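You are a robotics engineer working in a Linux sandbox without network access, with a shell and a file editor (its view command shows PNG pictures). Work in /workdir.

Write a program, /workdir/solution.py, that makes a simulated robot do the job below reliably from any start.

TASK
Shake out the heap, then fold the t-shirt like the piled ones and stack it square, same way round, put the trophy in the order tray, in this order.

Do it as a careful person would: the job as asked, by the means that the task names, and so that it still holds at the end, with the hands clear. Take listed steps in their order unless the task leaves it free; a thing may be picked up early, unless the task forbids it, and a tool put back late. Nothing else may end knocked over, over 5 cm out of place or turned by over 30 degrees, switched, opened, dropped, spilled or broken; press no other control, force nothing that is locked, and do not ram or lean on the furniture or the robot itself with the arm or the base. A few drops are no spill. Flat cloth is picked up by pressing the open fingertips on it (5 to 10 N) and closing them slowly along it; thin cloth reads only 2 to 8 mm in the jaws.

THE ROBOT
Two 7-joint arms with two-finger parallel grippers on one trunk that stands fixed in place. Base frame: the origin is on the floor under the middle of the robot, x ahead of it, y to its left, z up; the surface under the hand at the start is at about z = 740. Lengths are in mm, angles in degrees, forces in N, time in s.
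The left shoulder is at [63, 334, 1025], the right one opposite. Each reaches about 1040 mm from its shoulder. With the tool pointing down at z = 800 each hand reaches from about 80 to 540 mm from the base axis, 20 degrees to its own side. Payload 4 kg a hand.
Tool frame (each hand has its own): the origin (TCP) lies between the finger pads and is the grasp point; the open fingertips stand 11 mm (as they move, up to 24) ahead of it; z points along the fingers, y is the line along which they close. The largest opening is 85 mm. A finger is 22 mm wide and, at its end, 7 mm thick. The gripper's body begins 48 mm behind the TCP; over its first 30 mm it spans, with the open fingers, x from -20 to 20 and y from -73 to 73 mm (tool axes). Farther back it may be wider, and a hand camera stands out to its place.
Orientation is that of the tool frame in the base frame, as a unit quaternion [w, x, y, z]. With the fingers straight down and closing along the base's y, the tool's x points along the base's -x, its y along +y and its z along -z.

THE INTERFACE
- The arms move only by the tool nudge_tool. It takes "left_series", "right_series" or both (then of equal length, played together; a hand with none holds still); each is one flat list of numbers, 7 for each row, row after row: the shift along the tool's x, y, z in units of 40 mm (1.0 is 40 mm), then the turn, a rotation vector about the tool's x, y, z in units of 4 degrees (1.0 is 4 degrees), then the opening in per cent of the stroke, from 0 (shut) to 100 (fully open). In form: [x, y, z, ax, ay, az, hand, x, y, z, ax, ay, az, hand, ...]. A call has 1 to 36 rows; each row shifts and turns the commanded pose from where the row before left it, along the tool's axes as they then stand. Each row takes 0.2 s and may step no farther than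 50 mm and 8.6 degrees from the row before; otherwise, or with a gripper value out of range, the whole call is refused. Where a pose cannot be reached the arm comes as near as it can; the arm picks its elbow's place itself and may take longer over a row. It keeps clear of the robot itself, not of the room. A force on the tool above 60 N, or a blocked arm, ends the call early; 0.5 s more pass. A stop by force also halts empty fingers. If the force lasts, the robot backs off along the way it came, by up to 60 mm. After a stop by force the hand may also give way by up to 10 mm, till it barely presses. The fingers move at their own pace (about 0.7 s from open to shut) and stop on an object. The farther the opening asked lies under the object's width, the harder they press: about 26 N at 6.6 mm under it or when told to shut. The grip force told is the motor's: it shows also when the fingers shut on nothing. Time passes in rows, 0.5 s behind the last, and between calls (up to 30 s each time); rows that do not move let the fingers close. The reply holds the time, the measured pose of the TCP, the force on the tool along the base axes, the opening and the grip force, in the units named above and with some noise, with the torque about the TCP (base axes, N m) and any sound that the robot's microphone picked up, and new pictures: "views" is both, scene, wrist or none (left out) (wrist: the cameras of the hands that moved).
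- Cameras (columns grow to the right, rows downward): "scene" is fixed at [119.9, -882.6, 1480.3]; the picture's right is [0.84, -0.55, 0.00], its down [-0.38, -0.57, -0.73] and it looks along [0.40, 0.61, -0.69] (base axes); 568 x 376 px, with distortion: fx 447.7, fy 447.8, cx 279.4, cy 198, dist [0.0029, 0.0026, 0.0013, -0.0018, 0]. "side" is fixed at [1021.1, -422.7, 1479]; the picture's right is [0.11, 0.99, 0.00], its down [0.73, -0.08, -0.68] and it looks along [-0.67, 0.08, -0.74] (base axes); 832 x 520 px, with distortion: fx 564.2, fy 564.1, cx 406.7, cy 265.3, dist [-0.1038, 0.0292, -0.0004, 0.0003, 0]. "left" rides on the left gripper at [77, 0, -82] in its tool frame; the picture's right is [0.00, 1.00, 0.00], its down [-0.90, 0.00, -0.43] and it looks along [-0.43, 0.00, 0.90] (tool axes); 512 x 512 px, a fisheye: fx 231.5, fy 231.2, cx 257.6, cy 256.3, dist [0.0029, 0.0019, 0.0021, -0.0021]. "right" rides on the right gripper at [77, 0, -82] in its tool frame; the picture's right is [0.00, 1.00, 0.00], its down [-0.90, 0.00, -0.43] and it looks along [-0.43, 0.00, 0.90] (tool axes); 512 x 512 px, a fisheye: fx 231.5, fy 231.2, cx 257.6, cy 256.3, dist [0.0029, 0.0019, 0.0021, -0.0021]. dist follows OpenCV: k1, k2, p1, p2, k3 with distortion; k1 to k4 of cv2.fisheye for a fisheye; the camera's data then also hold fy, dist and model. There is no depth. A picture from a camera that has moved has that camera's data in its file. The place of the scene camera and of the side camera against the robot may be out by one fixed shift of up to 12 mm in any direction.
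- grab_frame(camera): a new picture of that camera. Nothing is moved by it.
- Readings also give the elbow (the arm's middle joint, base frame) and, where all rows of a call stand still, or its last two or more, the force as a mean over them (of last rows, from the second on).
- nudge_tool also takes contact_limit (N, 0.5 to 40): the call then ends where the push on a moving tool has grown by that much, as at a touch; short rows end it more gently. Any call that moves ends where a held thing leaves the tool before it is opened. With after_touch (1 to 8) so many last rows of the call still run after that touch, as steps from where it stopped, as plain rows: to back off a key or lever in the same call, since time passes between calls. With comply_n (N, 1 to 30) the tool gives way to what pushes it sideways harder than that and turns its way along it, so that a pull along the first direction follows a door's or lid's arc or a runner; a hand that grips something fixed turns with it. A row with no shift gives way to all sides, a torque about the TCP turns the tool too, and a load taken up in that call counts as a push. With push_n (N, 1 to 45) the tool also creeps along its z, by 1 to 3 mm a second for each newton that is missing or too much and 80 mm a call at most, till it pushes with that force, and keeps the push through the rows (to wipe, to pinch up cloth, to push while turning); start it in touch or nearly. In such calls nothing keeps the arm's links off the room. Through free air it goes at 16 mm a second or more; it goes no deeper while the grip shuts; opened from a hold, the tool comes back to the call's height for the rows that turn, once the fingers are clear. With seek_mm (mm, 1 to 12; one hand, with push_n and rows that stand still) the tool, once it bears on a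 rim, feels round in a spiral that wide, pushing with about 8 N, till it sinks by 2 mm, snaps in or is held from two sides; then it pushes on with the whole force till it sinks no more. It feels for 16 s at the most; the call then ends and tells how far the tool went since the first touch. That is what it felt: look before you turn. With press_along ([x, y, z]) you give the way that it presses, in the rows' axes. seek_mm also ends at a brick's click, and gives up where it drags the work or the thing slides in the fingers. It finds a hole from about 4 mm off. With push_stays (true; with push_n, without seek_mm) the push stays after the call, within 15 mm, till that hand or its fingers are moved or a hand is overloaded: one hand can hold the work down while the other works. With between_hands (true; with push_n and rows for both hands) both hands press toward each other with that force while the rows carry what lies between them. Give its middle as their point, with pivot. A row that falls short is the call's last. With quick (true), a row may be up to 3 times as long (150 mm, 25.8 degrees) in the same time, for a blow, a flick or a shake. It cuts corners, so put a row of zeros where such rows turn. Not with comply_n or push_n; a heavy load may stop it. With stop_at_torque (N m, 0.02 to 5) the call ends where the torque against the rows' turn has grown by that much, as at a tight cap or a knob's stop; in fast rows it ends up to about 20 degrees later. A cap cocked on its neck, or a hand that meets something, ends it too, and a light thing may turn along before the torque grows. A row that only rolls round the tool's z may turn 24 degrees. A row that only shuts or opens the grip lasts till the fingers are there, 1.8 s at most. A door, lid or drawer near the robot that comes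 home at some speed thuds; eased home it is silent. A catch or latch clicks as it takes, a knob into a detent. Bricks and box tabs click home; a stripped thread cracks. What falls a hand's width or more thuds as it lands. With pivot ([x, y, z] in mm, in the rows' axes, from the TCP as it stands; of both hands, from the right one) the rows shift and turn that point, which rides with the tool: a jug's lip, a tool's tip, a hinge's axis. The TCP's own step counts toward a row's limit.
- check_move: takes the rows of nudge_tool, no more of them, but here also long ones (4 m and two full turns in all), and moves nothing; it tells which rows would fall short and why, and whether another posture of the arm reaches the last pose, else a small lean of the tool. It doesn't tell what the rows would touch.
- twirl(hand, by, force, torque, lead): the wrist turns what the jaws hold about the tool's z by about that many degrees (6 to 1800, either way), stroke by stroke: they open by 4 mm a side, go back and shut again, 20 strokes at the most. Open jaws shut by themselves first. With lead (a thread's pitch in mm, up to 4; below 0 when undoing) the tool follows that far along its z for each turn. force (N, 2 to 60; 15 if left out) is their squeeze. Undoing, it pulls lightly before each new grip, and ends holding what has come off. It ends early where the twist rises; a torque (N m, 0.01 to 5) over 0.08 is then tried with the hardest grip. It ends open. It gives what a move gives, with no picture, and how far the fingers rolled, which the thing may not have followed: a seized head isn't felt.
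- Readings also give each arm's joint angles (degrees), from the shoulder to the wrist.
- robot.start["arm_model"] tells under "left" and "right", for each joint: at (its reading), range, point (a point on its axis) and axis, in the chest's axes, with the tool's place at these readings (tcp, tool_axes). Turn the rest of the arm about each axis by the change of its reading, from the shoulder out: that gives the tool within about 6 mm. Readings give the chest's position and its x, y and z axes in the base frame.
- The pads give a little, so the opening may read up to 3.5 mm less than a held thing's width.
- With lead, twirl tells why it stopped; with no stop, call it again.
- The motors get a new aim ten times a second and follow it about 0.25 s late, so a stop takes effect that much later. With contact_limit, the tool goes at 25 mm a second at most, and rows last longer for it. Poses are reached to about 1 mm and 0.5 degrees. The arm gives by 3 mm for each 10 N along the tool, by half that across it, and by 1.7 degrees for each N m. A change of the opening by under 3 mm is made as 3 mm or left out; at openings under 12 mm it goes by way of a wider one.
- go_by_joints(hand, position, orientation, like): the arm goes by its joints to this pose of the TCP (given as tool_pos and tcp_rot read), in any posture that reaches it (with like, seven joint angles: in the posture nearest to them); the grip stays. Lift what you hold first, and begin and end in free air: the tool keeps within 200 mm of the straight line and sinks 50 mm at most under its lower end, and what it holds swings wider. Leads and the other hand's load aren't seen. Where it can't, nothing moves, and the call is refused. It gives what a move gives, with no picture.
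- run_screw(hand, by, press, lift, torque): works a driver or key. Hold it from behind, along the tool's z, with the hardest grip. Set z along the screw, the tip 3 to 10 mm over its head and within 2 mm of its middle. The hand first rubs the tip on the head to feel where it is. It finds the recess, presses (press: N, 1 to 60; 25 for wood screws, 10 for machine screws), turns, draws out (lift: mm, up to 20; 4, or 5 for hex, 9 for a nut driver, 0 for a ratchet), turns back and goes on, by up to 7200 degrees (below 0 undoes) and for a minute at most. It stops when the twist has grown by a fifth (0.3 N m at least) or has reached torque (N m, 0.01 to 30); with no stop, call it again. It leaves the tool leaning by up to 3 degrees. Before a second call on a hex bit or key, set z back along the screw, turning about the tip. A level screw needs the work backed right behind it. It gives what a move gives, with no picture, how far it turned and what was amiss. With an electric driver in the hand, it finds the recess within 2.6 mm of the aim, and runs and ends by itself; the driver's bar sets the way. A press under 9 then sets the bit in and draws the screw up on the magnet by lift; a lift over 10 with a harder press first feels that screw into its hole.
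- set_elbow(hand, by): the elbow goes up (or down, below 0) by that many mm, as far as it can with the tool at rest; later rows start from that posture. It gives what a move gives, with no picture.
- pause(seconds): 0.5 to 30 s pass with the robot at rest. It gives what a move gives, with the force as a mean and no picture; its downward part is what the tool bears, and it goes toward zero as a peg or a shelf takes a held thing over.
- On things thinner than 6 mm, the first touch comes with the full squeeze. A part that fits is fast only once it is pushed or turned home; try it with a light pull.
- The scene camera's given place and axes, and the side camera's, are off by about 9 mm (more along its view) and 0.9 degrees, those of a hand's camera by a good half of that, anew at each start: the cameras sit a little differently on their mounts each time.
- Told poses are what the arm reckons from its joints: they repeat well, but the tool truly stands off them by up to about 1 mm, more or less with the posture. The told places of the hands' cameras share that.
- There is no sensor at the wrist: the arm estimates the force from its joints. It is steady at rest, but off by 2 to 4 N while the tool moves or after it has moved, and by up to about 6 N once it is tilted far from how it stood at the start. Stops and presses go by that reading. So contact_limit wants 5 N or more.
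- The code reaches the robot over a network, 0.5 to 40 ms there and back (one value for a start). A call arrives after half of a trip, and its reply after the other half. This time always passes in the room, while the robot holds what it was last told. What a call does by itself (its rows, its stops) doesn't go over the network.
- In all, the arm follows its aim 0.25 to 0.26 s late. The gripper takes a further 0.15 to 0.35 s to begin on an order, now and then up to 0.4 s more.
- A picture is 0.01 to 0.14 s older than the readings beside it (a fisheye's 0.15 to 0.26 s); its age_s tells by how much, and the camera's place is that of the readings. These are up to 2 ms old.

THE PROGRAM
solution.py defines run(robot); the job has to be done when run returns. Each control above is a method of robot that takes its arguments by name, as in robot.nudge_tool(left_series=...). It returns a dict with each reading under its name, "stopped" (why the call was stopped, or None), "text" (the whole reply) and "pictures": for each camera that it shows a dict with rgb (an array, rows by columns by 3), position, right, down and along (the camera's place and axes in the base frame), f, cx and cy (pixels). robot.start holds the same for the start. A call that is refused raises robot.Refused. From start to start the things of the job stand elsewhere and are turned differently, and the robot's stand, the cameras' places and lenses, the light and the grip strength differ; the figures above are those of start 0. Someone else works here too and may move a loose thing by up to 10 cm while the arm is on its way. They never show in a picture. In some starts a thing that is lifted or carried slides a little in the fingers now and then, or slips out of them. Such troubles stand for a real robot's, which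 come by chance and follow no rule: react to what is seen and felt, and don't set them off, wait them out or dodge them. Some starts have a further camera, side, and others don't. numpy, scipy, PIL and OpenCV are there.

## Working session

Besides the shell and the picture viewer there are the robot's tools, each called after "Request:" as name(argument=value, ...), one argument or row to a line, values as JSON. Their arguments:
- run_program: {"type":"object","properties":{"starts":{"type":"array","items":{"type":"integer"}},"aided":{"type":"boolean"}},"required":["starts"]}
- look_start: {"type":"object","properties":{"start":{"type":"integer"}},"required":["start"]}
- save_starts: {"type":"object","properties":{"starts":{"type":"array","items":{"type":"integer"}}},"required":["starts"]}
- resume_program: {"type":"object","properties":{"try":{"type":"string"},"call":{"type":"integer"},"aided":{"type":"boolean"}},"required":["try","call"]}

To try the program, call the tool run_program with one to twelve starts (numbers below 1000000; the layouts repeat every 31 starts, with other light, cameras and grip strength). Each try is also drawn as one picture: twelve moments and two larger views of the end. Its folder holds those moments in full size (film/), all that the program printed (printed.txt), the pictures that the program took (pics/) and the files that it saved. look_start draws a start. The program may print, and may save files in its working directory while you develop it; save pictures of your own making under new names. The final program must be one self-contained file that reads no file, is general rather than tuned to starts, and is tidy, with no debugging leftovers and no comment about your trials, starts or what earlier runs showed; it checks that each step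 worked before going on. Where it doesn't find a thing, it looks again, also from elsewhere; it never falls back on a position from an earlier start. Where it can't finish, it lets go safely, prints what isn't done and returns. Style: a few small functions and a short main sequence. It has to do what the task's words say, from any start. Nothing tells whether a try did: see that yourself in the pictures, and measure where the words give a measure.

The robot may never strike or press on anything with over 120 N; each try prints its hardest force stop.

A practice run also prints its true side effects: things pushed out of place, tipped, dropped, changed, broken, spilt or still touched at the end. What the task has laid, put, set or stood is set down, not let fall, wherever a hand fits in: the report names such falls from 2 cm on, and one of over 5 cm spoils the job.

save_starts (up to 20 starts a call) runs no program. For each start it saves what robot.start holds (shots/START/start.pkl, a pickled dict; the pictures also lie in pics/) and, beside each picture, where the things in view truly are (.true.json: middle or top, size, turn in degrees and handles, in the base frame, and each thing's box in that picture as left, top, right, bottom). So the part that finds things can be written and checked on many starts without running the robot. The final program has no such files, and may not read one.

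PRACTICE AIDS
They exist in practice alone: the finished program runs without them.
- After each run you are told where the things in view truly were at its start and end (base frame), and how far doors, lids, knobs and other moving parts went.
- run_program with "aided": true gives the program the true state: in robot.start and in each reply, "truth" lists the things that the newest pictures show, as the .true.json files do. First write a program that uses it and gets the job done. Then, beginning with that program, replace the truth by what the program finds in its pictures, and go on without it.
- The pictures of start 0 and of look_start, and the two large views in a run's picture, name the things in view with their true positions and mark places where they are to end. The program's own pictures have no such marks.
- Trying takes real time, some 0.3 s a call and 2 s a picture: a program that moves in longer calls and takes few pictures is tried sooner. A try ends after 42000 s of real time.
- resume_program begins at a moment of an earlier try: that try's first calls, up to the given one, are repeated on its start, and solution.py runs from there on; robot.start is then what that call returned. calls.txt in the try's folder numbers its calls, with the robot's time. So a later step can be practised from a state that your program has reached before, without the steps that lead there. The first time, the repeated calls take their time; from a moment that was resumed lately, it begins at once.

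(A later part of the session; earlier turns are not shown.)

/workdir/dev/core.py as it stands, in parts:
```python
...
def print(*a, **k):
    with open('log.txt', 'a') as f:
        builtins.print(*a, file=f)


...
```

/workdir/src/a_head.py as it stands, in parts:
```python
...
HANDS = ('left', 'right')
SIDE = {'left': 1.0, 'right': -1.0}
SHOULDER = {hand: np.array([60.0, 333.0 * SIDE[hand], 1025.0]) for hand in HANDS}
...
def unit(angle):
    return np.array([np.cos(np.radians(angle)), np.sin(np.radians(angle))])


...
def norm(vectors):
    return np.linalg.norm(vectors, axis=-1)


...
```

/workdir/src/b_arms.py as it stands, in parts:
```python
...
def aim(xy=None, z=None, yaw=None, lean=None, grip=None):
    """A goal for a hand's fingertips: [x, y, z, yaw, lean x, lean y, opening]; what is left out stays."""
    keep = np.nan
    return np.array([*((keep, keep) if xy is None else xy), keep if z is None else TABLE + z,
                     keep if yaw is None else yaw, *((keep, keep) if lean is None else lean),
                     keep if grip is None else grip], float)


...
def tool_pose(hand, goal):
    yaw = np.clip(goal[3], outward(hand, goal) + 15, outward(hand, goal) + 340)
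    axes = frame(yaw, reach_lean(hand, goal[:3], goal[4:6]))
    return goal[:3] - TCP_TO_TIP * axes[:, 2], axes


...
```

View /workdir/tmp/b.jpg

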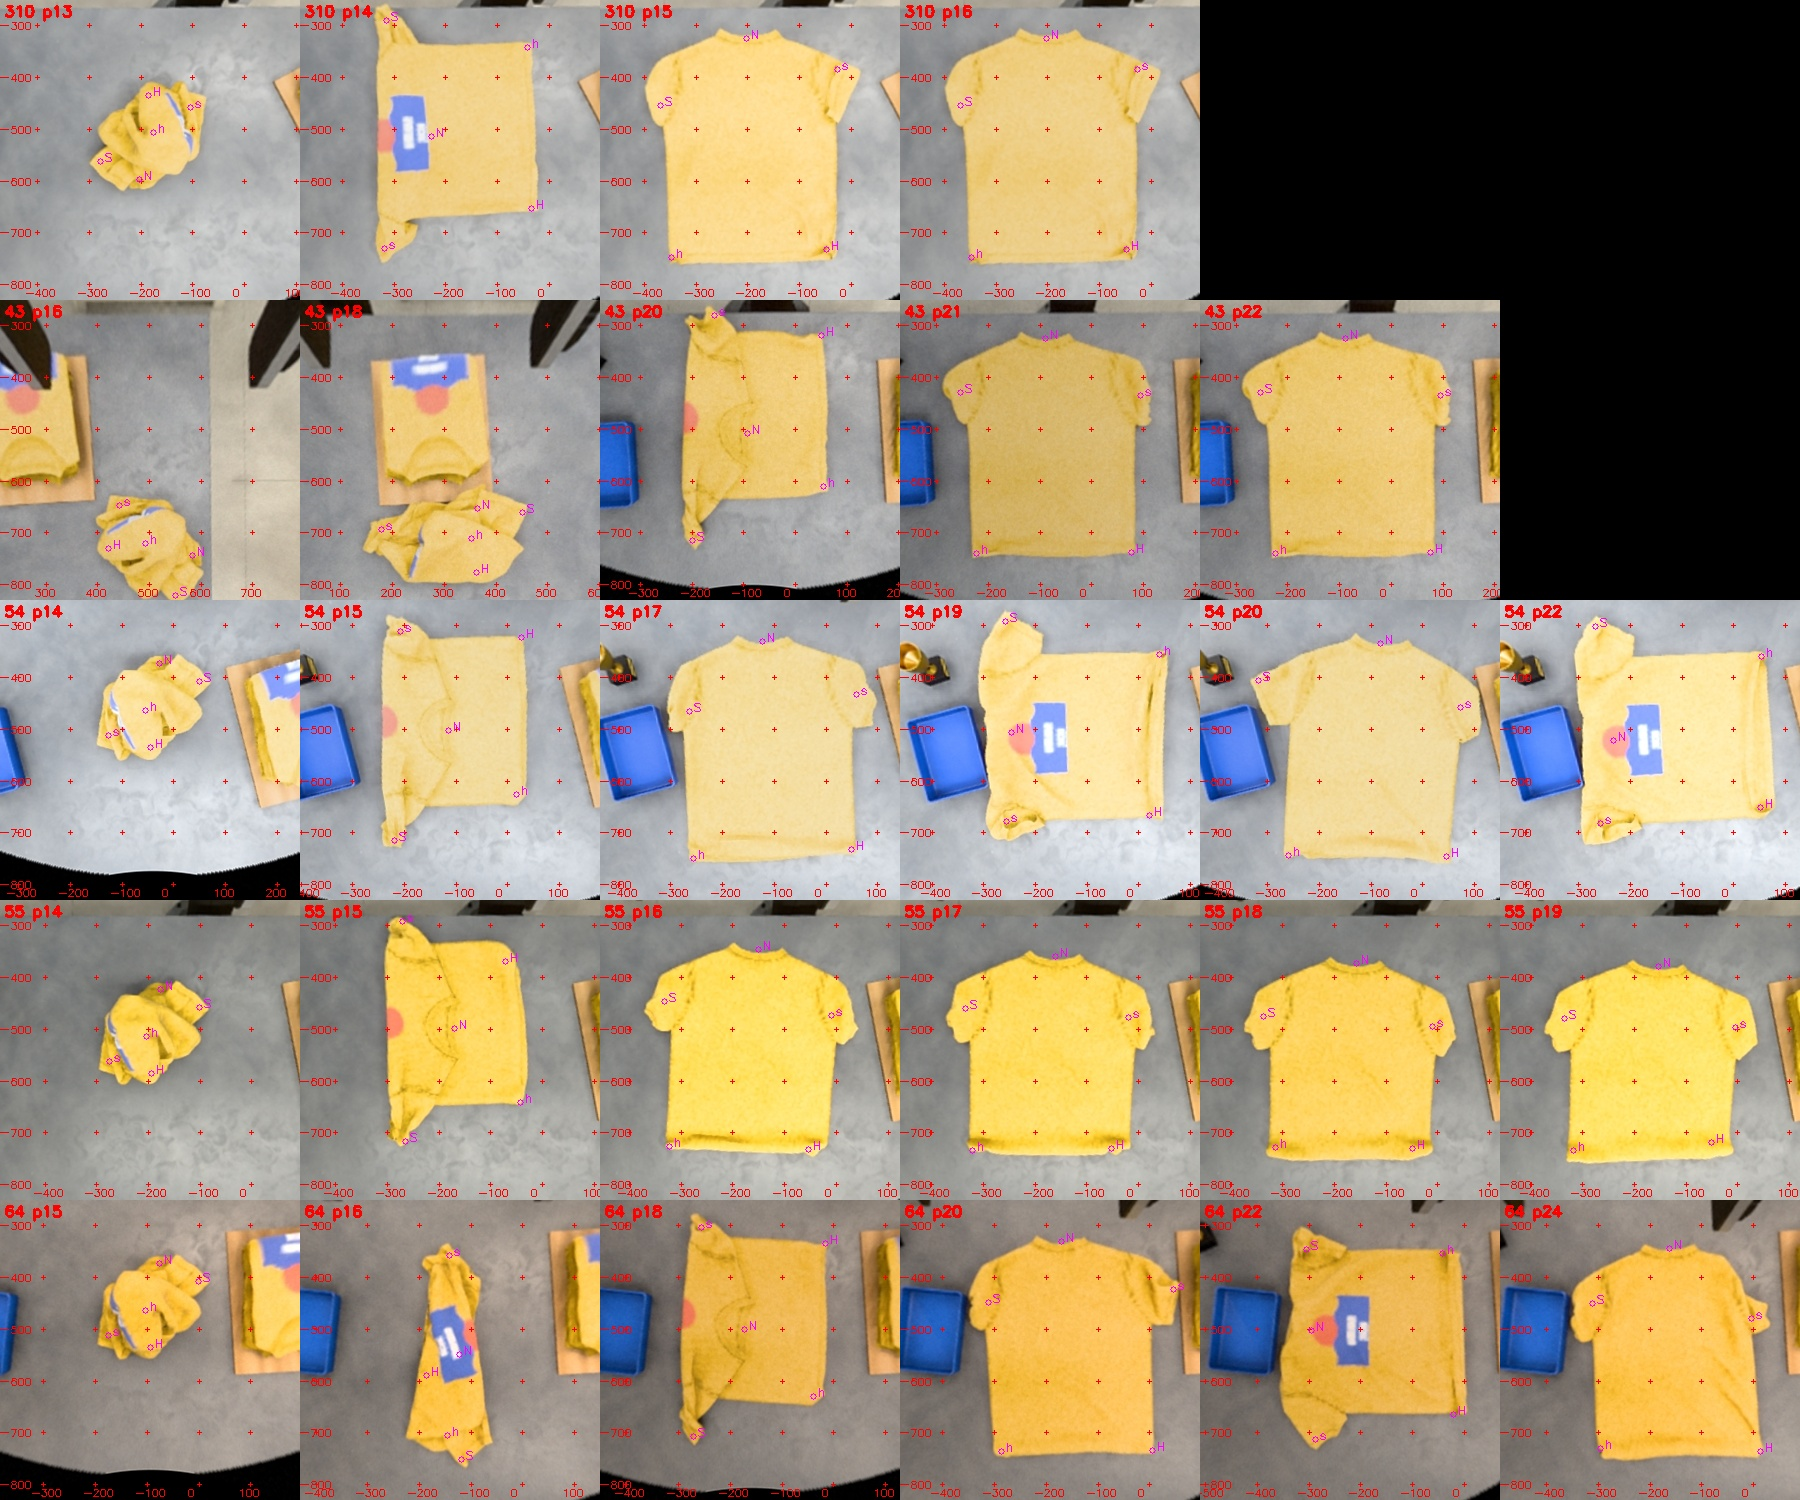

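View /workdir/tmp/a.jpg

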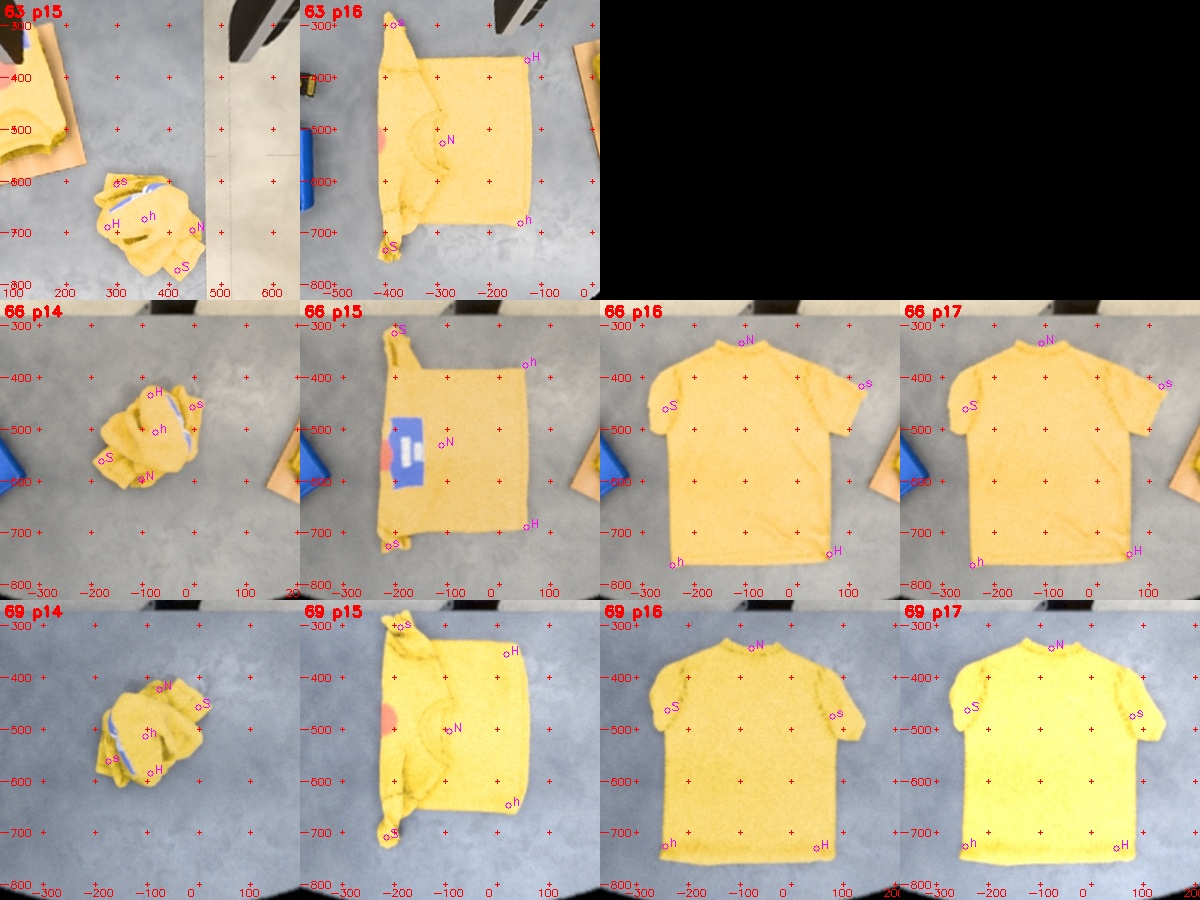

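```bash
cd /workdir; for s in 43 66 69; do sed -n '/== fold_side/,$p' runs/016_start$s/log.txt | grep '^\[' | cut -c1-200; done; sed -n '/== hang_by/,$p' runs/016_start63/log.txt | grep '^\[' | cut -c1-200;  echo; grep -B0 -A8 'pinch over' runs/011_start31/log.txt | head -24 | cut -c1-220; echo; sed -n '/== spread/,/put_down/p' runs/016_start64/log.txt | head -9 | cut -c1-250; for s in 43 54 55 63 66 69; do grep 'spread 4r' runs/016_start$s/log.txt | cut -c1-200; done; python3 - <<'E'
import pickle,json
d=pickle.load(open('/workdir/shots/0/start.pkl','rb'))
print(json.dumps(d['arm_model'],default=lambda x:list(x))[:1800])
E
```

```text
[pinch 7r] t=244.2 real=2792  | l [425,-282,9] F[-1,-2,3] w27.9 J[52,57,-18,78,45,27,-50] | r [724,-224,6] F[0,1,0] w27.9 J[15,66,18,48,-18,69,0]
[pinch 5r] t=246.3 real=2868  | l [427,-283,9] F[0,0,7] w2.5 J[52,57,-19,78,45,28,-50] | r [727,-222,4] F[0,0,6] w2.5 J[15,66,18,47,-18,68,-1]
[fold_side 12r] t=249.2 real=2962  | l [420,-101,13] F[2,-4,2] w2.5 J[42,52,-14,80,13,50,-91] | r [723,-142,10] F[1,-1,-1] w2.5 J[21,69,18,39,-17,74,-9]
[grip 1r] t=250.6 real=3043  | l [419,-100,11] F[2,-4,1] w25.3 J[42,52,-14,80,13,50,-91] | r [723,-142,10] F[2,-1,-2] w25.3 J[21,69,18,39,-17,74,-9]
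[withdraw 6r] t=251.8 real=3079  | l [422,-100,63] F[2,-1,-1] w25.6 J[41,48,-16,79,14,56,-92] | r [724,-141,91] F[1,-1,-1] w25.3 J[21,64,18,35,-16,82,-11]
[pinch 7r] t=209.1 real=2003  | l [439,-279,10] F[-2,-2,4] w28.3 J[50,57,-19,77,45,28,-49] | r [742,-235,6] F[0,-1,0] w28.3 J[13,68,18,42,-18,72,0]
[pinch 5r] t=211.8 real=2110  | l [441,-280,10] F[-1,2,6] w4.0 J[50,58,-19,76,45,28,-48] | r [743,-233,4] F[1,0,6] w2.4 J[13,68,18,42,-18,71,0]
[fold_side 12r] t=215.4 real=2244  | l [436,-136,13] F[0,-1,3] w3.6 J[51,54,0,71,0,54,-82] | r [739,-162,11] F[-2,-1,2] w2.4 J[18,71,15,34,-14,77,-9]
[grip 1r] t=217.7 real=2333  | l [437,-136,15] F[0,-2,-2] w25.2 J[51,54,0,71,0,54,-82] | r [740,-163,10] F[1,0,1] w25.2 J[17,71,15,34,-14,76,-9]
[withdraw 6r] t=218.6 real=2361  | l [433,-132,27] F[-1,-1,-1] w25.6 J[51,53,0,71,0,56,-82] | r [740,-159,59] F[0,0,-1] w25.2 J[18,68,15,32,-14,81,-10]
[pinch 7r] t=216.5 real=2076  | l [432,-269,9] F[0,2,6] w28.7 J[50,56,-19,80,46,27,-50] | r [738,-246,7] F[-1,0,1] w28.1 J[12,68,16,43,-16,71,-1]
[pinch 5r] t=218.6 real=2164  | l [433,-269,9] F[0,3,6] w2.0 J[50,56,-19,80,46,27,-50] | r [740,-243,4] F[-1,1,7] w2.4 J[12,68,16,43,-16,70,0]
[fold_side 12r] t=221.6 real=2269  | l [431,-120,14] F[1,-1,3] w2.0 J[42,54,-16,74,16,54,-92] | r [737,-140,11] F[-1,1,1] w2.4 J[19,71,13,33,-12,77,-12]
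[grip 1r] t=222.7 real=2311  | l [430,-120,13] F[1,-1,2] w26.0 J[42,54,-16,74,16,54,-93] | r [736,-139,10] F[0,0,-1] w25.7 J[19,71,13,33,-12,77,-12]
[withdraw 6r] t=223.4 real=2332  | l [431,-120,17] F[0,0,1] w26.0 J[42,54,-16,74,16,54,-92] | r [738,-138,27] F[0,0,0] w25.7 J[19,71,13,30,-12,80,-12]
[pinch 7r] t=169.6 real=1449  | l [379,-147,5] F[-2,0,1] w33.9 J[62,53,11,78,-11,50,-49] | r [660,-142,6] F[-1,0,2] w33.5 J[24,59,14,63,-14,60,-8]
[pinch 5r] t=173.1 real=1578  | l [379,-149,4] F[0,0,8] w3.5 J[62,53,11,78,-11,50,-49] | r [661,-143,3] F[0,-2,7] w3.5 J[24,59,14,63,-14,59,-8]
[hang_by_hem 18r] t=175.0 real=1649  | l [386,-188,153] F[1,0,0] w3.5 J[61,47,7,58,-5,75,-36] | r [645,-288,183] F[-1,-2,1] w3.5 J[14,43,20,63,-14,77,-17]
[put_down 24r] t=175.9 real=1680  | l [402,-189,168] F[1,-1,0] w3.5 J[60,48,7,54,-5,79,-35] | r [651,-292,209] F[0,-1,2] w3.5 J[12,43,20,58,-14,82,-17]

[pinch over] t=49.7 real=5  | l [413,-390,45] F[0,-2,0] w27.7 g0 J[79,67,36,50,-34,47,-6] | r [726,-352,46] F[0,1,-1] w28.4 g0 J[-4,62,-5,48,4,70,0]
[pinch down] t=50.8 real=19  | l [413,-390,8] F[0,-1,4] w28.1 g1 J[79,69,35,52,-35,42,-5] | r [726,-352,6] F[0,1,-1] w28.4 g0 J[-4,64,-4,50,4,66,0]
[pinch shut] t=52.9 real=65  | l [415,-391,8] F[0,1,7] w2.0 g34 J[79,69,35,51,-35,42,-5] | r [728,-350,4] F[-1,2,8] w2.3 g34 J[-4,65,-4,50,4,66,0]
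[fold] t=55.9 real=134  | l [412,-216,10] F[1,-1,1] w1.7 g34 J[74,66,44,56,-43,71,-67] | r [724,-255,8] F[0,2,1] w2.3 g34 J[5,65,-4,48,4,67,-8]
[release] t=57.8 real=166  | l [413,-216,84] F[-1,-1,0] w25.7 g0 J[74,62,47,53,-41,79,-69] | r [726,-253,83] F[1,1,-1] w25.1 g0 J[5,60,-4,44,3,76,-8]
[look] t=60.4 real=169  | l [439,-84,319] F[1,0,0] w85.1 g0 J[66,39,46,50,-27,98,-32] | r [440,-313,320] F[0,0,0] w85.1 g0 J[-2,10,-6,89,1,81,-3]
[snap f3] {'centre': [521.0, -178.0, 746.0], 'corners': [[379.0, -23.0, 750.0], [329.0, -289.0, 744.0], [741.0, -304.0, 754.0], [749.0, -49.0, 747.0]], 'top_z': 774.0, 'own_corners': [[749.0, -49.0, 747.0], [741.0, -249.
[move] t=62.8 real=175  | l [726,-55,110] F[-1,-1,0] w34.3 g0 J[40,66,40,35,-38,73,-18] | r [418,-114,110] F[-1,0,-1] w34.3 g0 J[18,28,-18,106,12,47,3]
[pinch over] t=65.4 real=179  | l [727,-55,46] F[0,0,1] w28.4 g0 J[33,69,12,33,-12,67,-26] | r [418,-14,45] F[1,-1,-1] w28.4 g0 J[32,40,-15,98,14,43,-9]
[pinch down] t=66.5 real=193  | l [726,-56,6] F[-1,-1,2] w28.4 g0 J[33,72,11,32,-12,65,-26] | r [418,-14,6] F[1,0,-2] w28.4 g0 J[32,45,-14,99,15,38,-10]
[pinch shut] t=68.6 real=242  | l [727,-59,4] F[-2,-1,7] w2.3 g34 J[32,73,11,31,-12,65,-26] | r [421,-14,5] F[2,-2,7] w2.3 g34 J[33,45,-13,99,16,37,-10]
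[fold] t=71.5 real=324  | l [726,-148,14] F[0,-2,1] w2.3 g33 J[38,73,12,32,-13,56,-32] | r [415,-193,13] F[2,0,0] w2.3 g34 J[24,36,4,118,-6,27,-46]
[release] t=72.8 real=359  | l [726,-150,87] F[-1,-2,2] w25.1 g0 J[38,67,11,33,-12,59,-32] | r [418,-192,88] F[0,1,-2] w25.1 g0 J[25,26,6,115,-4,40,-48]
[look] t=75.1 real=371  | l [440,-83,320] F[0,0,0] w85.1 g0 J[52,36,12,49,-7,96,-43] | r [440,-313,320] F[1,0,-1] w85.1 g0 J[7,9,6,89,-1,81,-1]
[snap g3] {'centre': [519.0, -204.0, 748.0], 'corners': [[746.0, -111.0, 753.0], [328.0, -124.0, 745.0], [331.0, -288.0, 744.0], [744.0, -292.0, 753.0]], 'top_z': 781.0, 'own_corners': [[745.0, -171.0, 762.0], [742.0, -2
[pinch over] t=77.8 real=378  | l [338,-132,111] F[-1,-2,1] w34.0 g0 J[90,48,61,92,-52,65,-106] | r [339,-271,110] F[1,0,-1] w34.0 g0 J[39,16,44,132,-29,41,-63]
[pinch down] t=79.3 real=397  | l [337,-130,14] F[0,-1,0] w34.0 g0 J[87,55,53,96,-62,55,-99] | r [338,-271,13] F[1,0,1] w34.0 g0 J[21,31,25,138,-59,24,-33]
[pinch shut] t=82.6 real=493  | l [338,-133,6] F[-2,0,7] w2.0 g34 J[86,56,53,96,-62,55,-98] | r [339,-270,6] F[0,0,7] w1.3 g34 J[20,32,22,138,-62,22,-31]
[lift] t=87.5 real=609  | l [637,-132,463] F[0,-1,-1] w2.0 g34 J[53,41,60,36,-56,82,-111] | r [637,-271,463] F[-1,0,-1] w1.3 g34 J[14,34,44,33,-38,108,-83]
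[snap h1] {'centre': [642.0, -208.0, 1017.0], 'corners': [[617.0, -127.0, 1203.0], [618.0, -286.0, 889.0], [667.0, -314.0, 1073.0], [681.0, -132.0, 1112.0]], 'top_z': 1216.0, 'own_corners': [[655.0, -201.0, 803.0], [665.
[over] t=92.0 real=703  | l [530,317,464] F[0,-1,1] w2.0 g34 J[26,27,65,49,-36,114,-100] | r [601,194,465] F[0,0,-1] w1.3 g34 J[51,39,39,33,-42,78,-92]
[snap h2] {'centre': [570.0, 253.0, 1015.0], 'corners': [[556.0, 342.0, 1107.0], [513.0, 298.0, 1193.0], [597.0, 162.0, 801.0], [662.0, 197.0, 1079.0]], 'top_z': 1214.0, 'own_corners': [[579.0, 285.0, 796.0], [619.0, 196
[lower] t=95.8 real=815  | l [304,190,247] F[0,0,-1] w2.0 g34 J[78,-11,46,121,5,60,-154] | r [371,68,248] F[0,0,-1] w1.3 g34 J[72,30,42,80,-28,77,-90]
[snap h3] {'centre': [427.0, 171.0, 852.0], 'corners': [[549.0, 334.0, 789.0], [289.0, 176.0, 994.0], [367.0, 53.0, 990.0], [620.0, 168.0, 795.0]], 'top_z': 995.0, 'own_corners': [[574.0, 282.0, 780.0], [620.0, 189.0, 77

== spread
[pinch 8r] t=124.4 real=173  | l [406,-7,6] F[2,0,0] w33.6 J[34,45,-16,98,19,39,-38] | r [515,-176,6] F[0,0,1] w34.4 J[10,45,-13,99,15,38,127]
[pinch 5r] t=130.7 real=523  | l [406,-9,5] F[2,0,7] w5.2 J[34,45,-16,99,19,38,-38] | r [517,-174,6] F[-1,3,7] w8.0 J[10,45,-14,99,15,38,127]
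[spread 30r] t=137.2 real=835  | l [582,-148,444] F[0,0,-1] w4.4 J[28,41,-40,31,24,83,96] | r [379,-145,445] F[1,1,-2] w4.0 J[14,3,-23,75,8,95,-1]
[spread 4r] t=143.2 real=1082 stopped in row 4 (right hand): the force on the tool changed by as much as was asked; the commanded pose now lies on the row's line, as far along as the tool got | l [703,-146,450] F[3,2,-1] w2.4 J[24,45,-38,30,27,68,102
[spread 2r] t=144.2 real=1115  | l [687,-145,401] F[2,2,0] w0.0 J[24,47,-38,32,26,70,101] | r [272,-146,399] F[0,0,-2] w3.6 J[15,-11,-26,94,2,88,-6]
!! spread Trouble('a hand was empty')
== put_down
== spread
[spread 4r] t=140.8 real=1139 stopped in row 4 (left hand): the force on the tool changed by as much as was asked; the commanded pose now lies on the row's line, as far along as the tool got | l [694,
[spread 4r] t=133.9 real=1103 stopped in row 4 (right hand): the force on the tool changed by as much as was asked; the commanded pose now lies on the row's line, as far along as the tool got | l [689
[spread 4r] t=140.9 real=1017  | l [719,-270,448] F[-3,-4,1] w3.5 J[42,47,10,32,-23,46,-66] | r [240,-270,450] F[3,0,0] w3.5 J[38,-23,5,93,8,101,4]
[spread 4r] t=140.5 real=1060 stopped in row 4 (right hand): the force on the tool changed by as much as was asked; the commanded pose now lies on the row's line, as far along as the tool got | l [699
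[spread 4r] t=143.3 real=1113 stopped in row 4 (right hand): the force on the tool changed by as much as was asked; the commanded pose now lies on the row's line, as far along as the tool got | l [695
{"left": {"at": [36.52, 26.38, -19.57, 79.91, 8.85, 75.18, 123.55], "range": [[-175.0, 175.0], [-126.0, 126.0], [-175.0, 175.0], [2.0, 145.0], [-175.0, 175.0], [-117.0, 117.0], [-175.0, 175.0]], "point": [[60.0, 330.0, -128.4], [63.2, 334.3, 0.0], [142.1, 283.8, 188.5], [212.1, 224.5, 377.9], [318.4, 52.8, 325.7], [374.8, -32.6, 298.6], [374.7, -32.8, 131.2]], "axis": [[0.0, 0.0, -1.0], [0.5951, 0.8037, 0.0], [0.3571, -0.2644, 0.8959], [0.8019, 0.5787, -0.1488], [0.5342, -0.8059, -0.2552], [0.8335, 0.5525, -0.0001], [0.0002, -0.0005, -1.0]], "slides": [false, false, false, false, false, false, false], "tcp": [374.7, -32.9, -10.9], "tool_axes": [[-1.0, 0.0002, -0.0002], [0.0002, 1.0, -0.0005], [0.0002, -0.0005, -1.0]]}, "right": {"at": [-19.04, 17.8, 26.68, 79.09, -7.94, 84.88, -134.65], "range": [[-175.0, 175.0], [-126.0, 126.0], [-175.0, 175.0], [2.0, 145.0], [-175.0, 175.0], [-117.0, 117.0], [-175.0, 175.0]], "point": [[60.0, -330.0, -128.4], [58.2, -335.1, 0.0], [117.0, -362.1, 200.3], [182.2, -378.6, 399.7], [332.7, -521.7, 380.5], [407.0, -596.6, 371.2], [407.3, -596.5, 203.7]], "axis": [[0.0, 0.0, 1.0], [0.3262, 0.9453, 0.0], [-0.289, 0.0998, -0.9521], [0.6956, 0.7052, -0.1373], [-0.7006, 0.7081, 0.0881], [0.7109, 0.7033, 0.0004], [-0.0011, 0.0005, 1.0]], "slides": [false, false, false, false, false, false, false], "tcp": [407.5, -596.6, 61.7], "tool_axes": [[-1.0, -0.0007, -0.0011], [-0.0007, 1.0, -0.0005], [0.0011, -0.0005, -1.0]]}}
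```

View /workdir/runs/016_start66/film.png

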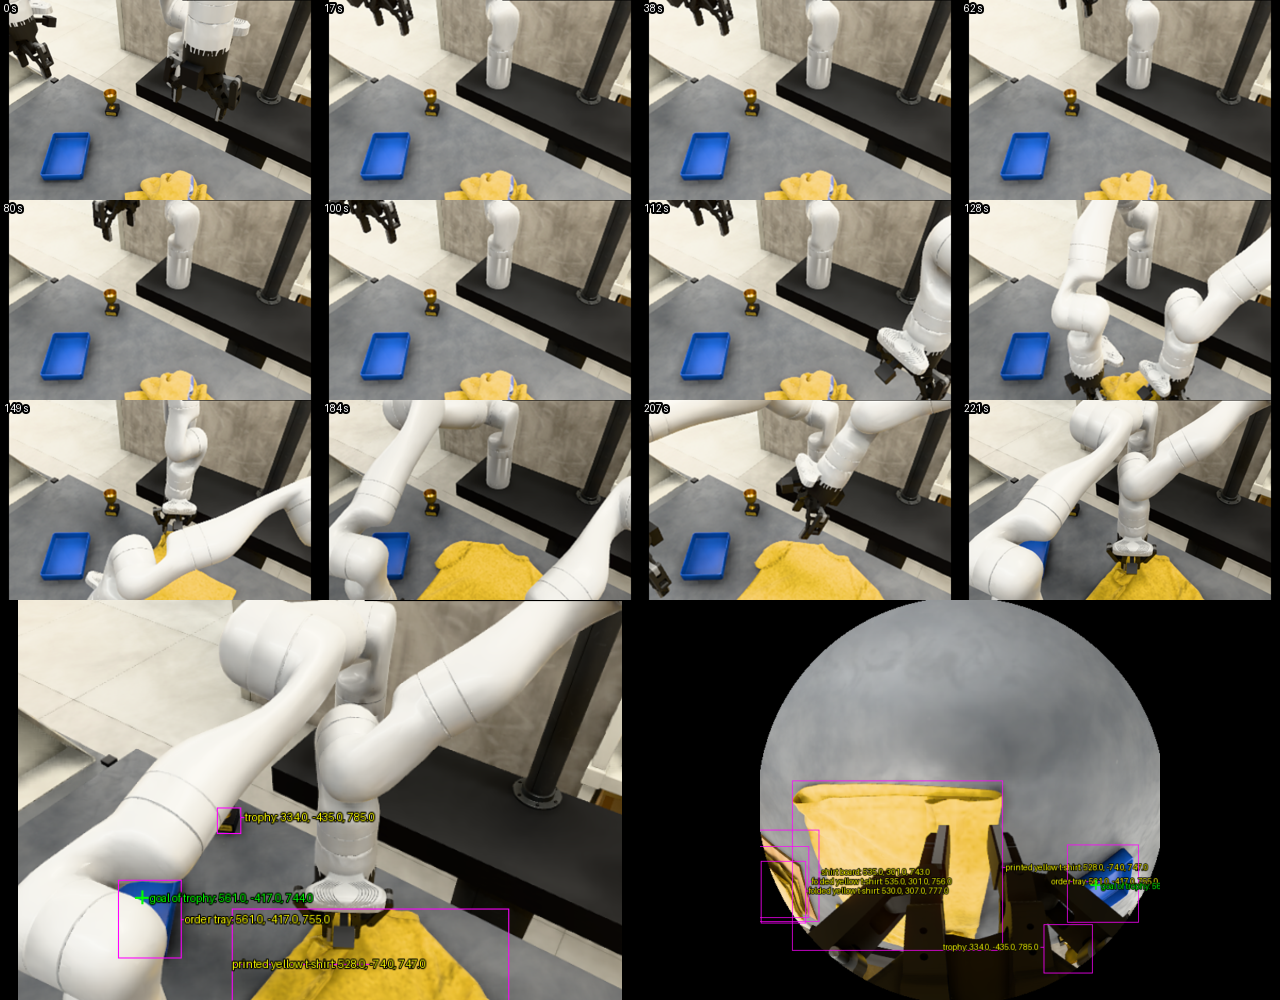

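```bash
cd /workdir; cat > tmp/arm.py <<'E'
import pickle,re,numpy as np
from scipy.spatial.transform import Rotation as Ro
M=pickle.load(open('/workdir/shots/0/start.pkl','rb'))['arm_model']
def fk(h,J):
    m=M[h]; P=np.array(m['point']+[m['tcp']],float); A=np.array(m['axis'],float)
    for i in range(7):
        R=Ro.from_rotvec(A[i]/np.linalg.norm(A[i])*(J[i]-m['at'][i]),degrees=True).as_matrix()
        P[i+1:]=(P[i+1:]-P[i])@R.T+P[i]; A[i+1:]=A[i+1:]@R.T
    return (P+[0,0,1024.7])[[1,3,5,7]]
def seg(P,n=25): return np.concatenate([np.linspace(P[i],P[i+1],n) for i in range(3)])
def clear(A,B):
    d=np.linalg.norm(seg(A)[:,None]-seg(B),axis=-1); i,j=np.unravel_index(d.argmin(),d.shape); return d.min(),i/25,j/25
def swivel(P):
    l=(P[2]-P[0])/np.linalg.norm(P[2]-P[0]); up=np.array([0,0,1.])-l[2]*l; up/=np.linalg.norm(up); s=np.cross(up,l); e=P[1]-P[0]
    return np.degrees(np.arctan2(e@s,e@up))
if __name__=='__main__':
    import glob
    for f in ['/workdir/runs/011_start31/log.txt']+sorted(glob.glob('/workdir/runs/016*/log.txt')):
        L=open(f).read().split('\n')
        for i,l in enumerate(L):
            J=re.findall(r'J(\[[-\d,]+\])',l)
            if len(J)==2:
                A,B=fk('left',eval(J[0])),fk('right',eval(J[1])); c=clear(A,B)
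                if c[0]<150: print(f[14:26],l[:22],'%.0f l%.2f r%.2f'%c,'sw %.0f %.0f'%(swivel(A),swivel(B)),'SHORT' if 'TEXT' in L[i+1] else '')
E
python3 tmp/arm.py; python3 - <<'E'
import re
s=open('/workdir/runs/016_start310/log.txt').read()
print([l for l in s.split('\n') if 'TEXT' in l][0][300:])
E
```

```text
011_start31/ [pinch over] t=49.7 re 101 l1.96 r0.60 sw -32 -6 
011_start31/ [pinch down] t=50.8 re 119 l1.92 r0.56 sw -31 -5 
011_start31/ [pinch shut] t=52.9 re 110 l1.96 r0.56 sw -31 -5 
011_start31/ [fold] t=55.9 real=134 126 l1.96 r0.80 sw -39 -5 
011_start31/ [release] t=57.8 real= 112 l1.96 r0.84 sw -40 -5 
011_start31/ [pinch over] t=65.4 re 112 l1.28 r1.96 sw -9 -11 
011_start31/ [pinch down] t=66.5 re 119 l1.28 r1.96 sw -8 -11 
011_start31/ [pinch shut] t=68.6 re 123 l1.28 r1.96 sw -8 -10 
011_start31/ [pinch down] t=79.3 re 141 l2.96 r2.96 sw -41 12 
011_start31/ [pinch shut] t=82.6 re 143 l2.96 r2.96 sw -41 11 
011_start31/ [lower] t=95.8 real=81 149 l2.96 r2.96 sw 12 23 
011_start31/ [release] t=100.6 real 136 l2.96 r2.96 sw -29 30 
016_start310 [pinch 7r] t=208.7 rea 82 l1.96 r0.64 sw 21 4 SHORT
016_start43/ [pinch 7r] t=244.2 rea 133 l1.96 r0.64 sw 16 15 
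016_start43/ [pinch 5r] t=246.3 rea 130 l1.96 r0.64 sw 17 15 
016_start43/ [fold_side 12r] t=249. 126 l1.96 r1.12 sw 12 15 
016_start43/ [grip 1r] t=250.6 real 126 l1.96 r1.12 sw 12 15 
016_start43/ [withdraw 6r] t=251.8  123 l1.96 r1.12 sw 13 15 SHORT
016_start54/ [pinch 7r] t=262.0 rea 128 l1.16 r1.88 sw -16 -11 
016_start54/ [pinch 5r] t=264.4 rea 132 l1.16 r1.84 sw -16 -10 
016_start54/ [pinch 7r] t=408.8 rea 150 l1.32 r1.92 sw -8 -10 
016_start54/ [shake 5r] t=458.1 rea 149 l1.88 r2.16 sw -7 4 
016_start54/ [pinch 7r] t=488.7 rea 147 l1.24 r1.88 sw -12 -13 
016_start54/ [pinch 5r] t=491.0 rea 147 l1.24 r1.88 sw -12 -13 
016_start63/ [pinch 7r] t=169.6 rea 136 l1.76 r0.80 sw -8 11 
016_start63/ [pinch 5r] t=173.1 rea 136 l1.76 r0.80 sw -8 11 
016_start63/ [hang_by_hem 18r] t=17 118 l1.96 r1.20 sw -4 14 SHORT
016_start63/ [put_down 24r] t=175.9 119 l1.96 r1.20 sw -4 14 SHORT
016_start64/ [pinch 7r] t=295.3 rea 147 l1.28 r1.96 sw -17 -11 
016_start64/ [pinch 5r] t=297.4 rea 150 l1.24 r1.92 sw -17 -10 
016_start64/ [pinch 7r] t=369.1 rea 137 l1.24 r1.96 sw -15 -11 
016_start64/ [pinch 5r] t=371.4 rea 140 l1.24 r1.96 sw -15 -11 
016_start66/ [pinch 7r] t=171.8 rea 132 l1.24 r1.96 sw -14 -9 
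016_start66/ [pinch 5r] t=174.5 rea 132 l1.24 r1.96 sw -14 -9 
016_start66/ [pinch 7r] t=209.1 rea 134 l1.96 r0.68 sw 17 15 
016_start66/ [pinch 5r] t=211.8 rea 136 l1.96 r0.68 sw 17 15 
016_start66/ [fold_side 12r] t=215. 100 l1.96 r1.08 sw 1 12 
016_start66/ [grip 1r] t=217.7 real 106 l1.96 r1.08 sw 1 12 
016_start66/ [withdraw 6r] t=218.6  108 l1.96 r1.08 sw 1 12 SHORT
016_start69/ [pinch 7r] t=216.5 rea 145 l1.96 r0.68 sw 17 13 
016_start69/ [pinch 5r] t=218.6 rea 145 l1.96 r0.68 sw 17 13 
016_start69/ [fold_side 12r] t=221. 106 l1.96 r1.08 sw 14 10 
016_start69/ [grip 1r] t=222.7 real 106 l1.96 r1.08 sw 14 10 
016_start69/ [withdraw 6r] t=223.4  107 l1.96 r1.08 sw 14 10 SHORT
 left_elbow: [266.0, 24.9, 1229.0] / left hand out of reach, approached as far as the arm can: row 4 (row 4: the arm would mee
```

```bash
cd /workdir; cat > tmp/plan.py <<'E'
import sys; sys.path.insert(0,'/workdir/tmp')
exec(''.join(open('/workdir/src/'+f).read() for f in('a_head.py','b_arms.py')))
from arm import clear
def body(h,g,sw):
    tcp,ax=tool_pose(h,g); W=g[:3]-333*ax[:,2]; S=SHOULDER[h]; d=norm(W-S); l=(W-S)/d
    up=np.array([0,0,1.])-l[2]*l; up/=norm(up); s=np.cross(up,l)
    a=(421**2-314**2+d*d)/2/d; r=np.sqrt(max(0,421**2-a*a)); t=np.radians(sw*SIDE[h])
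    E=S+a*l+r*(np.cos(t)*up+np.sin(t)*s)
    return np.array([S,E,W,tcp]), np.degrees(np.arccos((W-E)@ax[:,2]/314))
def fold(lane,side,L,dirs,sw,sleeve=200,dz=0):
    near,far=HANDS[::-1] if side>0 else HANDS; out=[];J6=[]
    for t,z in [(0,45),(0,0),(.25,0),(.5,0),(.75,0),(1,0),(1,75)]:
        g={}
        for h,u,v,yaw,lean in((near,107,sleeve+10,180+45*side,L*unit(side*(dirs[0]+(dirs[1]-dirs[0])*t))),(far,425,162,180,np.zeros(2))):
            r=v-23-93
            g[h]=body(h,aim([308+u,lane+side*(v-10-r*(1-np.cos(np.pi*t)))],z+6+10*t+.7*r*np.sin(np.pi*t),yaw,lean),sw)
        out.append(clear(g['left'][0],g['right'][0])[0]); J6.append(g[near][1])
    return np.round(out).astype(int),np.round(J6).astype(int)
if __name__=='__main__':
  for L,dirs in((25,(50,110)),(32,(55,110)),(35,(60,110))):
    for sw in(-15,0,20):
        print(L,dirs,'sw',sw)
        for lane,side in((-76,-1),(-200,-1),(-270,-1),(-76,1)): print('   ',lane,side,*fold(lane,side,L,dirs,sw))
E
python3 tmp/plan.py
```

```text
25 (50, 110) sw -15
    -76 -1 [117 133 147 192 232 244 236] [27 22 28 35 42 47 54]
    -200 -1 [ 63  85  90 139 194 214 199] [47 42 41 41 44 49 56]
    -270 -1 [ 64  89  66 106 165 196 175] [46 42 53 48 48 53 60]
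    -76 1 [190 199 212 241 272 278 274] [16 13 24 35 44 48 55]
25 (50, 110) sw 0
    -76 -1 [138 153 172 219 253 262 252] [26 21 23 26 32 37 45]
    -200 -1 [ 78 101 112 167 224 239 223] [47 42 39 36 37 42 49]
    -270 -1 [ 76 101  83 132 194 222 202] [46 42 52 46 43 47 55]
    -76 1 [211 218 235 258 284 287 283] [ 9  3 12 23 32 37 45]
25 (50, 110) sw 20
    -76 -1 [163 174 200 246 275 280 270] [34 30 27 24 26 30 39]
    -200 -1 [ 96 114 138 197 255 264 250] [50 46 42 36 34 37 45]
    -270 -1 [ 88 110 104 162 225 249 231] [49 45 54 46 41 44 52]
    -76 1 [233 240 259 276 296 295 291] [22 20 14 16 23 28 38]
32 (55, 110) sw -15
    -76 -1 [158 172 188 229 264 276 266] [15 11 22 34 45 51 56]
    -200 -1 [ 95 115 129 179 233 250 235] [30 25 28 34 43 50 56]
    -270 -1 [ 67  92  96 146 205 233 214] [45 41 38 38 44 52 57]
    -76 1 [230 238 248 269 297 302 298] [17 20 28 40 49 53 60]
32 (55, 110) sw 0
    -76 -1 [179 193 212 253 283 291 281] [12  7 12 22 32 40 46]
    -200 -1 [112 132 151 205 260 273 257] [29 25 24 27 33 41 47]
    -270 -1 [ 79 104 115 171 233 257 239] [45 41 36 33 37 44 50]
    -76 1 [249 259 268 285 308 302 298] [ 6 12 14 26 36 42 49]
32 (55, 110) sw 20
    -76 -1 [200 214 235 277 302 307 296] [23 21 14 14 21 29 37]
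    -200 -1 [131 147 175 230 287 295 280] [35 31 27 24 26 33 40]
    -270 -1 [ 92 114 136 197 259 282 264] [47 43 38 32 32 38 45]
    -76 1 [268 278 288 300 311 302 298] [17 20  6 10 22 30 39]
35 (60, 110) sw -15
    -76 -1 [181 193 207 244 276 289 278] [14 12 24 37 47 53 58]
    -200 -1 [117 136 150 197 248 266 250] [23 19 26 35 44 51 56]
    -270 -1 [ 86 109 116 165 223 249 230] [35 31 33 37 44 52 57]
    -76 1 [248 253 261 279 306 303 300] [23 27 33 44 52 56 62]
35 (60, 110) sw 0
    -76 -1 [201 216 230 267 294 304 292] [ 5  1 12 24 34 41 47]
    -200 -1 [135 154 172 222 274 287 271] [22 17 20 25 34 42 47]
    -270 -1 [100 123 135 189 249 273 254] [35 31 30 30 36 44 49]
    -76 1 [267 277 280 294 311 303 300] [13 19 19 30 39 44 51]
35 (60, 110) sw 20
    -76 -1 [221 237 252 289 311 315 306] [17 16  8 11 21 29 36]
    -200 -1 [154 170 195 245 298 308 292] [27 24 21 20 24 32 39]
    -270 -1 [115 135 157 213 273 295 277] [38 34 31 28 29 36 43]
    -76 1 [285 296 298 308 311 303 300] [16 20  6 12 24 32 40]
```

```bash
cd /workdir; cat > tmp/plan2.py <<'E'
from plan import *
def fold(lane,side,k,dirs,sw,sleeve=200,U=107):
    near,far=HANDS[::-1] if side>0 else HANDS; out=[];J6=[];LL=[]
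    for t,z in [(0,35),(0,0),(.17,0),(.33,0),(.5,0),(.75,0),(1,0),(1,75)]:
        g={}
        for h,u,v,yaw in((near,U,sleeve+10,180+45*side),(far,425,162,180)):
            r=v-23-93; y=lane+side*(v-10-r*(1-np.cos(np.pi*t)))
            L=np.clip(k[0]+k[1]*side*y,k[2],50) if h==near else 0
            g[h]=body(h,aim([308+u,y],z+6+10*t+.7*r*np.sin(np.pi*t),yaw,L*unit(side*(dirs[0]+(dirs[1]-dirs[0])*t))),sw)
            if h==near: LL.append(L)
        out.append(clear(g['left'][0],g['right'][0])[0]); J6.append(g[near][1])
    return np.round(out).astype(int),np.round(J6).astype(int),np.round(LL[0])
for k,dirs in(((0,.1,15),(55,110)),((0,.1,15),(65,110)),((-3,.1,12),(90,90))):
    for sw in(-15,15):
        print(k,dirs,'sw',sw)
        for lane,side in((-76,-1),(-140,-1),(-200,-1),(-270,-1),(-76,1)): print('   ',lane,side,*fold(lane,side,k,dirs,sw))
E
cd tmp; python3 plan2.py
```

```text
(0, 0.1, 15) (55, 110) sw -15
    -76 -1 [139 151 149 150 154 178 196 189] [21 18 25 34 42 45 45 53] 28.0
    -140 -1 [138 151 152 157 165 173 181 167] [16 13 20 29 39 46 48 56] 34.0
    -200 -1 [133 147 152 160 172 187 195 178] [12  9 15 25 36 46 50 57] 40.0
    -270 -1 [125 141 148 160 176 199 213 193] [ 9  7 11 21 32 45 52 58] 47.0
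    -76 1 [142 148 149 166 192 229 239 236] [31 27 32 36 39 41 41 50] 15.0
(0, 0.1, 15) (55, 110) sw 15
    -76 -1 [179 189 193 200 207 223 234 225] [24 21 22 28 36 38 36 45] 28.0
    -140 -1 [172 184 192 203 217 226 226 212] [22 20 18 23 31 39 40 50] 34.0
    -200 -1 [161 175 186 201 219 242 241 226] [21 20 15 18 26 36 41 49] 40.0
    -270 -1 [146 165 176 194 216 249 258 240] [22 20 13 13 21 34 42 49] 47.0
    -76 1 [185 187 194 205 227 255 260 257] [30 26 28 30 31 30 29 40] 15.0
(0, 0.1, 15) (65, 110) sw -15
    -76 -1 [152 163 156 152 153 177 196 189] [24 21 29 37 44 46 45 53] 28.0
    -140 -1 [155 166 163 162 166 172 181 167] [19 17 25 34 42 48 48 56] 34.0
    -200 -1 [154 166 166 169 175 186 195 178] [15 13 21 30 39 47 50 57] 40.0
    -270 -1 [151 164 166 172 181 200 213 193] [10  8 18 27 37 47 52 58] 47.0
    -76 1 [145 151 150 165 190 227 239 236] [33 29 34 38 41 42 41 50] 15.0
(0, 0.1, 15) (65, 110) sw 15
    -76 -1 [194 204 202 204 205 221 234 225] [21 18 22 30 38 39 36 45] 28.0
    -140 -1 [193 204 206 210 219 224 226 212] [17 14 17 25 33 40 40 50] 34.0
    -200 -1 [187 200 204 211 223 240 241 226] [14 12 13 20 29 38 41 49] 40.0
    -270 -1 [177 193 198 207 222 250 258 240] [12 11  8 15 25 36 42 49] 47.0
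    -76 1 [189 191 192 203 224 253 260 257] [30 25 29 31 32 31 29 40] 15.0
(-3, 0.1, 12) (90, 90) sw -15
    -76 -1 [152 161 146 136 135 164 192 184] [41 39 42 45 48 45 38 47] 25.0
    -140 -1 [165 175 161 150 148 159 176 159] [40 37 40 43 46 46 42 51] 31.0
    -200 -1 [175 186 171 160 159 170 189 170] [38 36 38 41 44 44 41 49] 37.0
    -270 -1 [185 197 181 169 167 180 200 180] [37 35 37 39 41 42 39 46] 44.0
    -76 1 [124 130 128 145 174 218 240 236] [43 39 42 44 43 39 34 43] 12.0
(-3, 0.1, 12) (90, 90) sw 15
    -76 -1 [198 208 196 190 188 211 235 224] [33 29 34 39 43 40 32 42] 25.0
    -140 -1 [211 222 208 202 205 214 226 209] [30 27 31 35 39 41 37 47] 31.0
    -200 -1 [218 230 215 208 211 226 242 225] [28 25 28 32 35 37 34 43] 37.0
    -270 -1 [221 235 218 210 212 230 250 229] [27 25 27 29 32 33 30 39] 44.0
    -76 1 [164 167 168 183 209 247 266 262] [38 34 37 38 37 31 23 35] 12.0
```

```bash
cd /workdir; for s in 69 55 64 43; do sed -n '1,/^lane/p' runs/016_start$s/log.txt | grep find_ | cut -c1-110 | sed 's/ *find_//; s/{.centre.://;s/.yaw.://'; echo; done
```

```text
pile [455. 342.] -1.5 225x200  [442.0, 338.0, 777.0],  -90.0}
pile [455. 339.] -0.2 226x190  [442.0, 338.0, 777.0],  -90.0}
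pile [442. 352.] -0.0 228x192  [442.0, 338.0, 777.0],  -90.0}
pile [443. 325.] 0.2 226x190  [442.0, 338.0, 777.0],  -90.0}
pile [442. 352.] -0.3 224x192  [442.0, 338.0, 777.0],  -90.0}
pile [441. 338.] -0.2 226x192  [442.0, 338.0, 777.0],  -90.0}
trophy [ 341. -439.] 1524.0 0.46  [334.0, -432.0, 785.0],  -94.0}
trophy [ 331. -438.] 1248.0 0.95  [334.0, -432.0, 785.0],  -94.0}
trophy [ 339. -437.] 1256.0 0.98  [334.0, -432.0, 785.0],  -94.0}
trophy [ 330. -430.] 1240.0 0.95  [334.0, -432.0, 785.0],  -94.0}
trophy [ 339. -437.] 1288.0 1.00  [334.0, -432.0, 785.0],  -94.0}
tray [ 622. -502.] 64.9 119x160  [626.0, -502.0, 755.0],  -115.0}
tray [ 626. -504.] 65.0 119x158  [626.0, -502.0, 755.0],  -115.0}

pile [506. 200.] 12.9 213x179  [517.0, 201.0, 777.0],  -78.0}
pile [508. 200.] 12.6 214x180  [517.0, 201.0, 777.0],  -78.0}
pile [515. 192.] 12.6 213x179  [517.0, 201.0, 777.0],  -78.0}
pile [516. 208.] 12.1 216x184  [517.0, 201.0, 777.0],  -78.0}
pile [517. 193.] 12.4 216x180  [517.0, 201.0, 777.0],  -78.0}
pile [515. 200.] 12.3 214x181  [517.0, 201.0, 777.0],  -78.0}
trophy [ 422. -543.] 1580.0 0.69  [424.0, -543.0, 785.0],  78.0}
trophy [ 420. -546.] 1392.0 0.98  [424.0, -543.0, 785.0],  78.0}
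trophy [ 424. -547.] 1420.0 0.97  [424.0, -543.0, 785.0],  78.0}
trophy [ 421. -541.] 1368.0 0.91  [424.0, -543.0, 785.0],  78.0}
trophy [ 424. -547.] 1396.0 0.96  [424.0, -543.0, 785.0],  78.0}
tray [ 597. -601.] 14.0 163x126  [601.0, -600.0, 755.0],  -75.0}
tray [ 599. -602.] 14.0 162x121  [601.0, -600.0, 755.0],  -75.0}

pile [443. 175.] 5.5 220x182  [437.0, 174.0, 777.0],  -86.0}
pile [442. 173.] 5.5 220x186  [437.0, 174.0, 777.0],  -86.0}
pile [437. 179.] 4.7 218x184  [437.0, 174.0, 777.0],  -86.0}
pile [437. 169.] 5.1 218x184  [437.0, 174.0, 777.0],  -86.0}
pile [437. 178.] 4.6 218x186  [437.0, 174.0, 777.0],  -86.0}
pile [437. 174.] 4.7 218x186  [437.0, 174.0, 777.0],  -86.0}
trophy [ 325. -509.] 1964.0 0.51  [320.0, -508.0, 785.0],  -67.0}
trophy [ 320. -510.] 1460.0 0.98  [320.0, -508.0, 785.0],  -67.0}
trophy [ 320. -510.] 1484.0 0.98  [320.0, -508.0, 785.0],  -67.0}
trophy [ 320. -510.] 1440.0 0.97  [320.0, -508.0, 785.0],  -67.0}
trophy [ 320. -511.] 1476.0 0.97  [320.0, -508.0, 785.0],  -67.0}
tray [ 501. -421.] 83.7 123x162  [501.0, -419.0, 755.0],  -96.0}
tray [ 501. -422.] 83.3 123x163  [501.0, -419.0, 755.0],  -96.0}

pile [490. 275.] 4.3 218x192  [494.0, 280.0, 777.0],  -86.0}
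pile [492. 275.] 5.6 220x187  [494.0, 280.0, 777.0],  -86.0}
pile [498. 277.] 5.1 221x186  [494.0, 280.0, 777.0],  -86.0}
pile [490. 280.] 5.5 222x186  [494.0, 280.0, 777.0],  -86.0}
pile [498. 277.] 5.1 221x187  [494.0, 280.0, 777.0],  -86.0}
pile [494. 278.] 5.8 222x187  [494.0, 280.0, 777.0],  -86.0}
trophy [ 360. -387.] 1020.0 0.86  [366.0, -395.0, 785.0],  -36.0}
trophy [ 365. -390.] 1356.0 0.96  [366.0, -395.0, 785.0],  -36.0}
trophy [ 361. -397.] 1332.0 0.93  [366.0, -395.0, 785.0],  -36.0}
trophy [ 371. -394.] 1324.0 0.95  [366.0, -395.0, 785.0],  -36.0}
trophy [ 361. -397.] 1316.0 1.02  [366.0, -395.0, 785.0],  -36.0}
tray [ 562. -365.] 2.4 162x125  [562.0, -366.0, 755.0],  -87.0}
tray [ 561. -366.] 3.0 163x122  [562.0, -366.0, 755.0],  -87.0}
```

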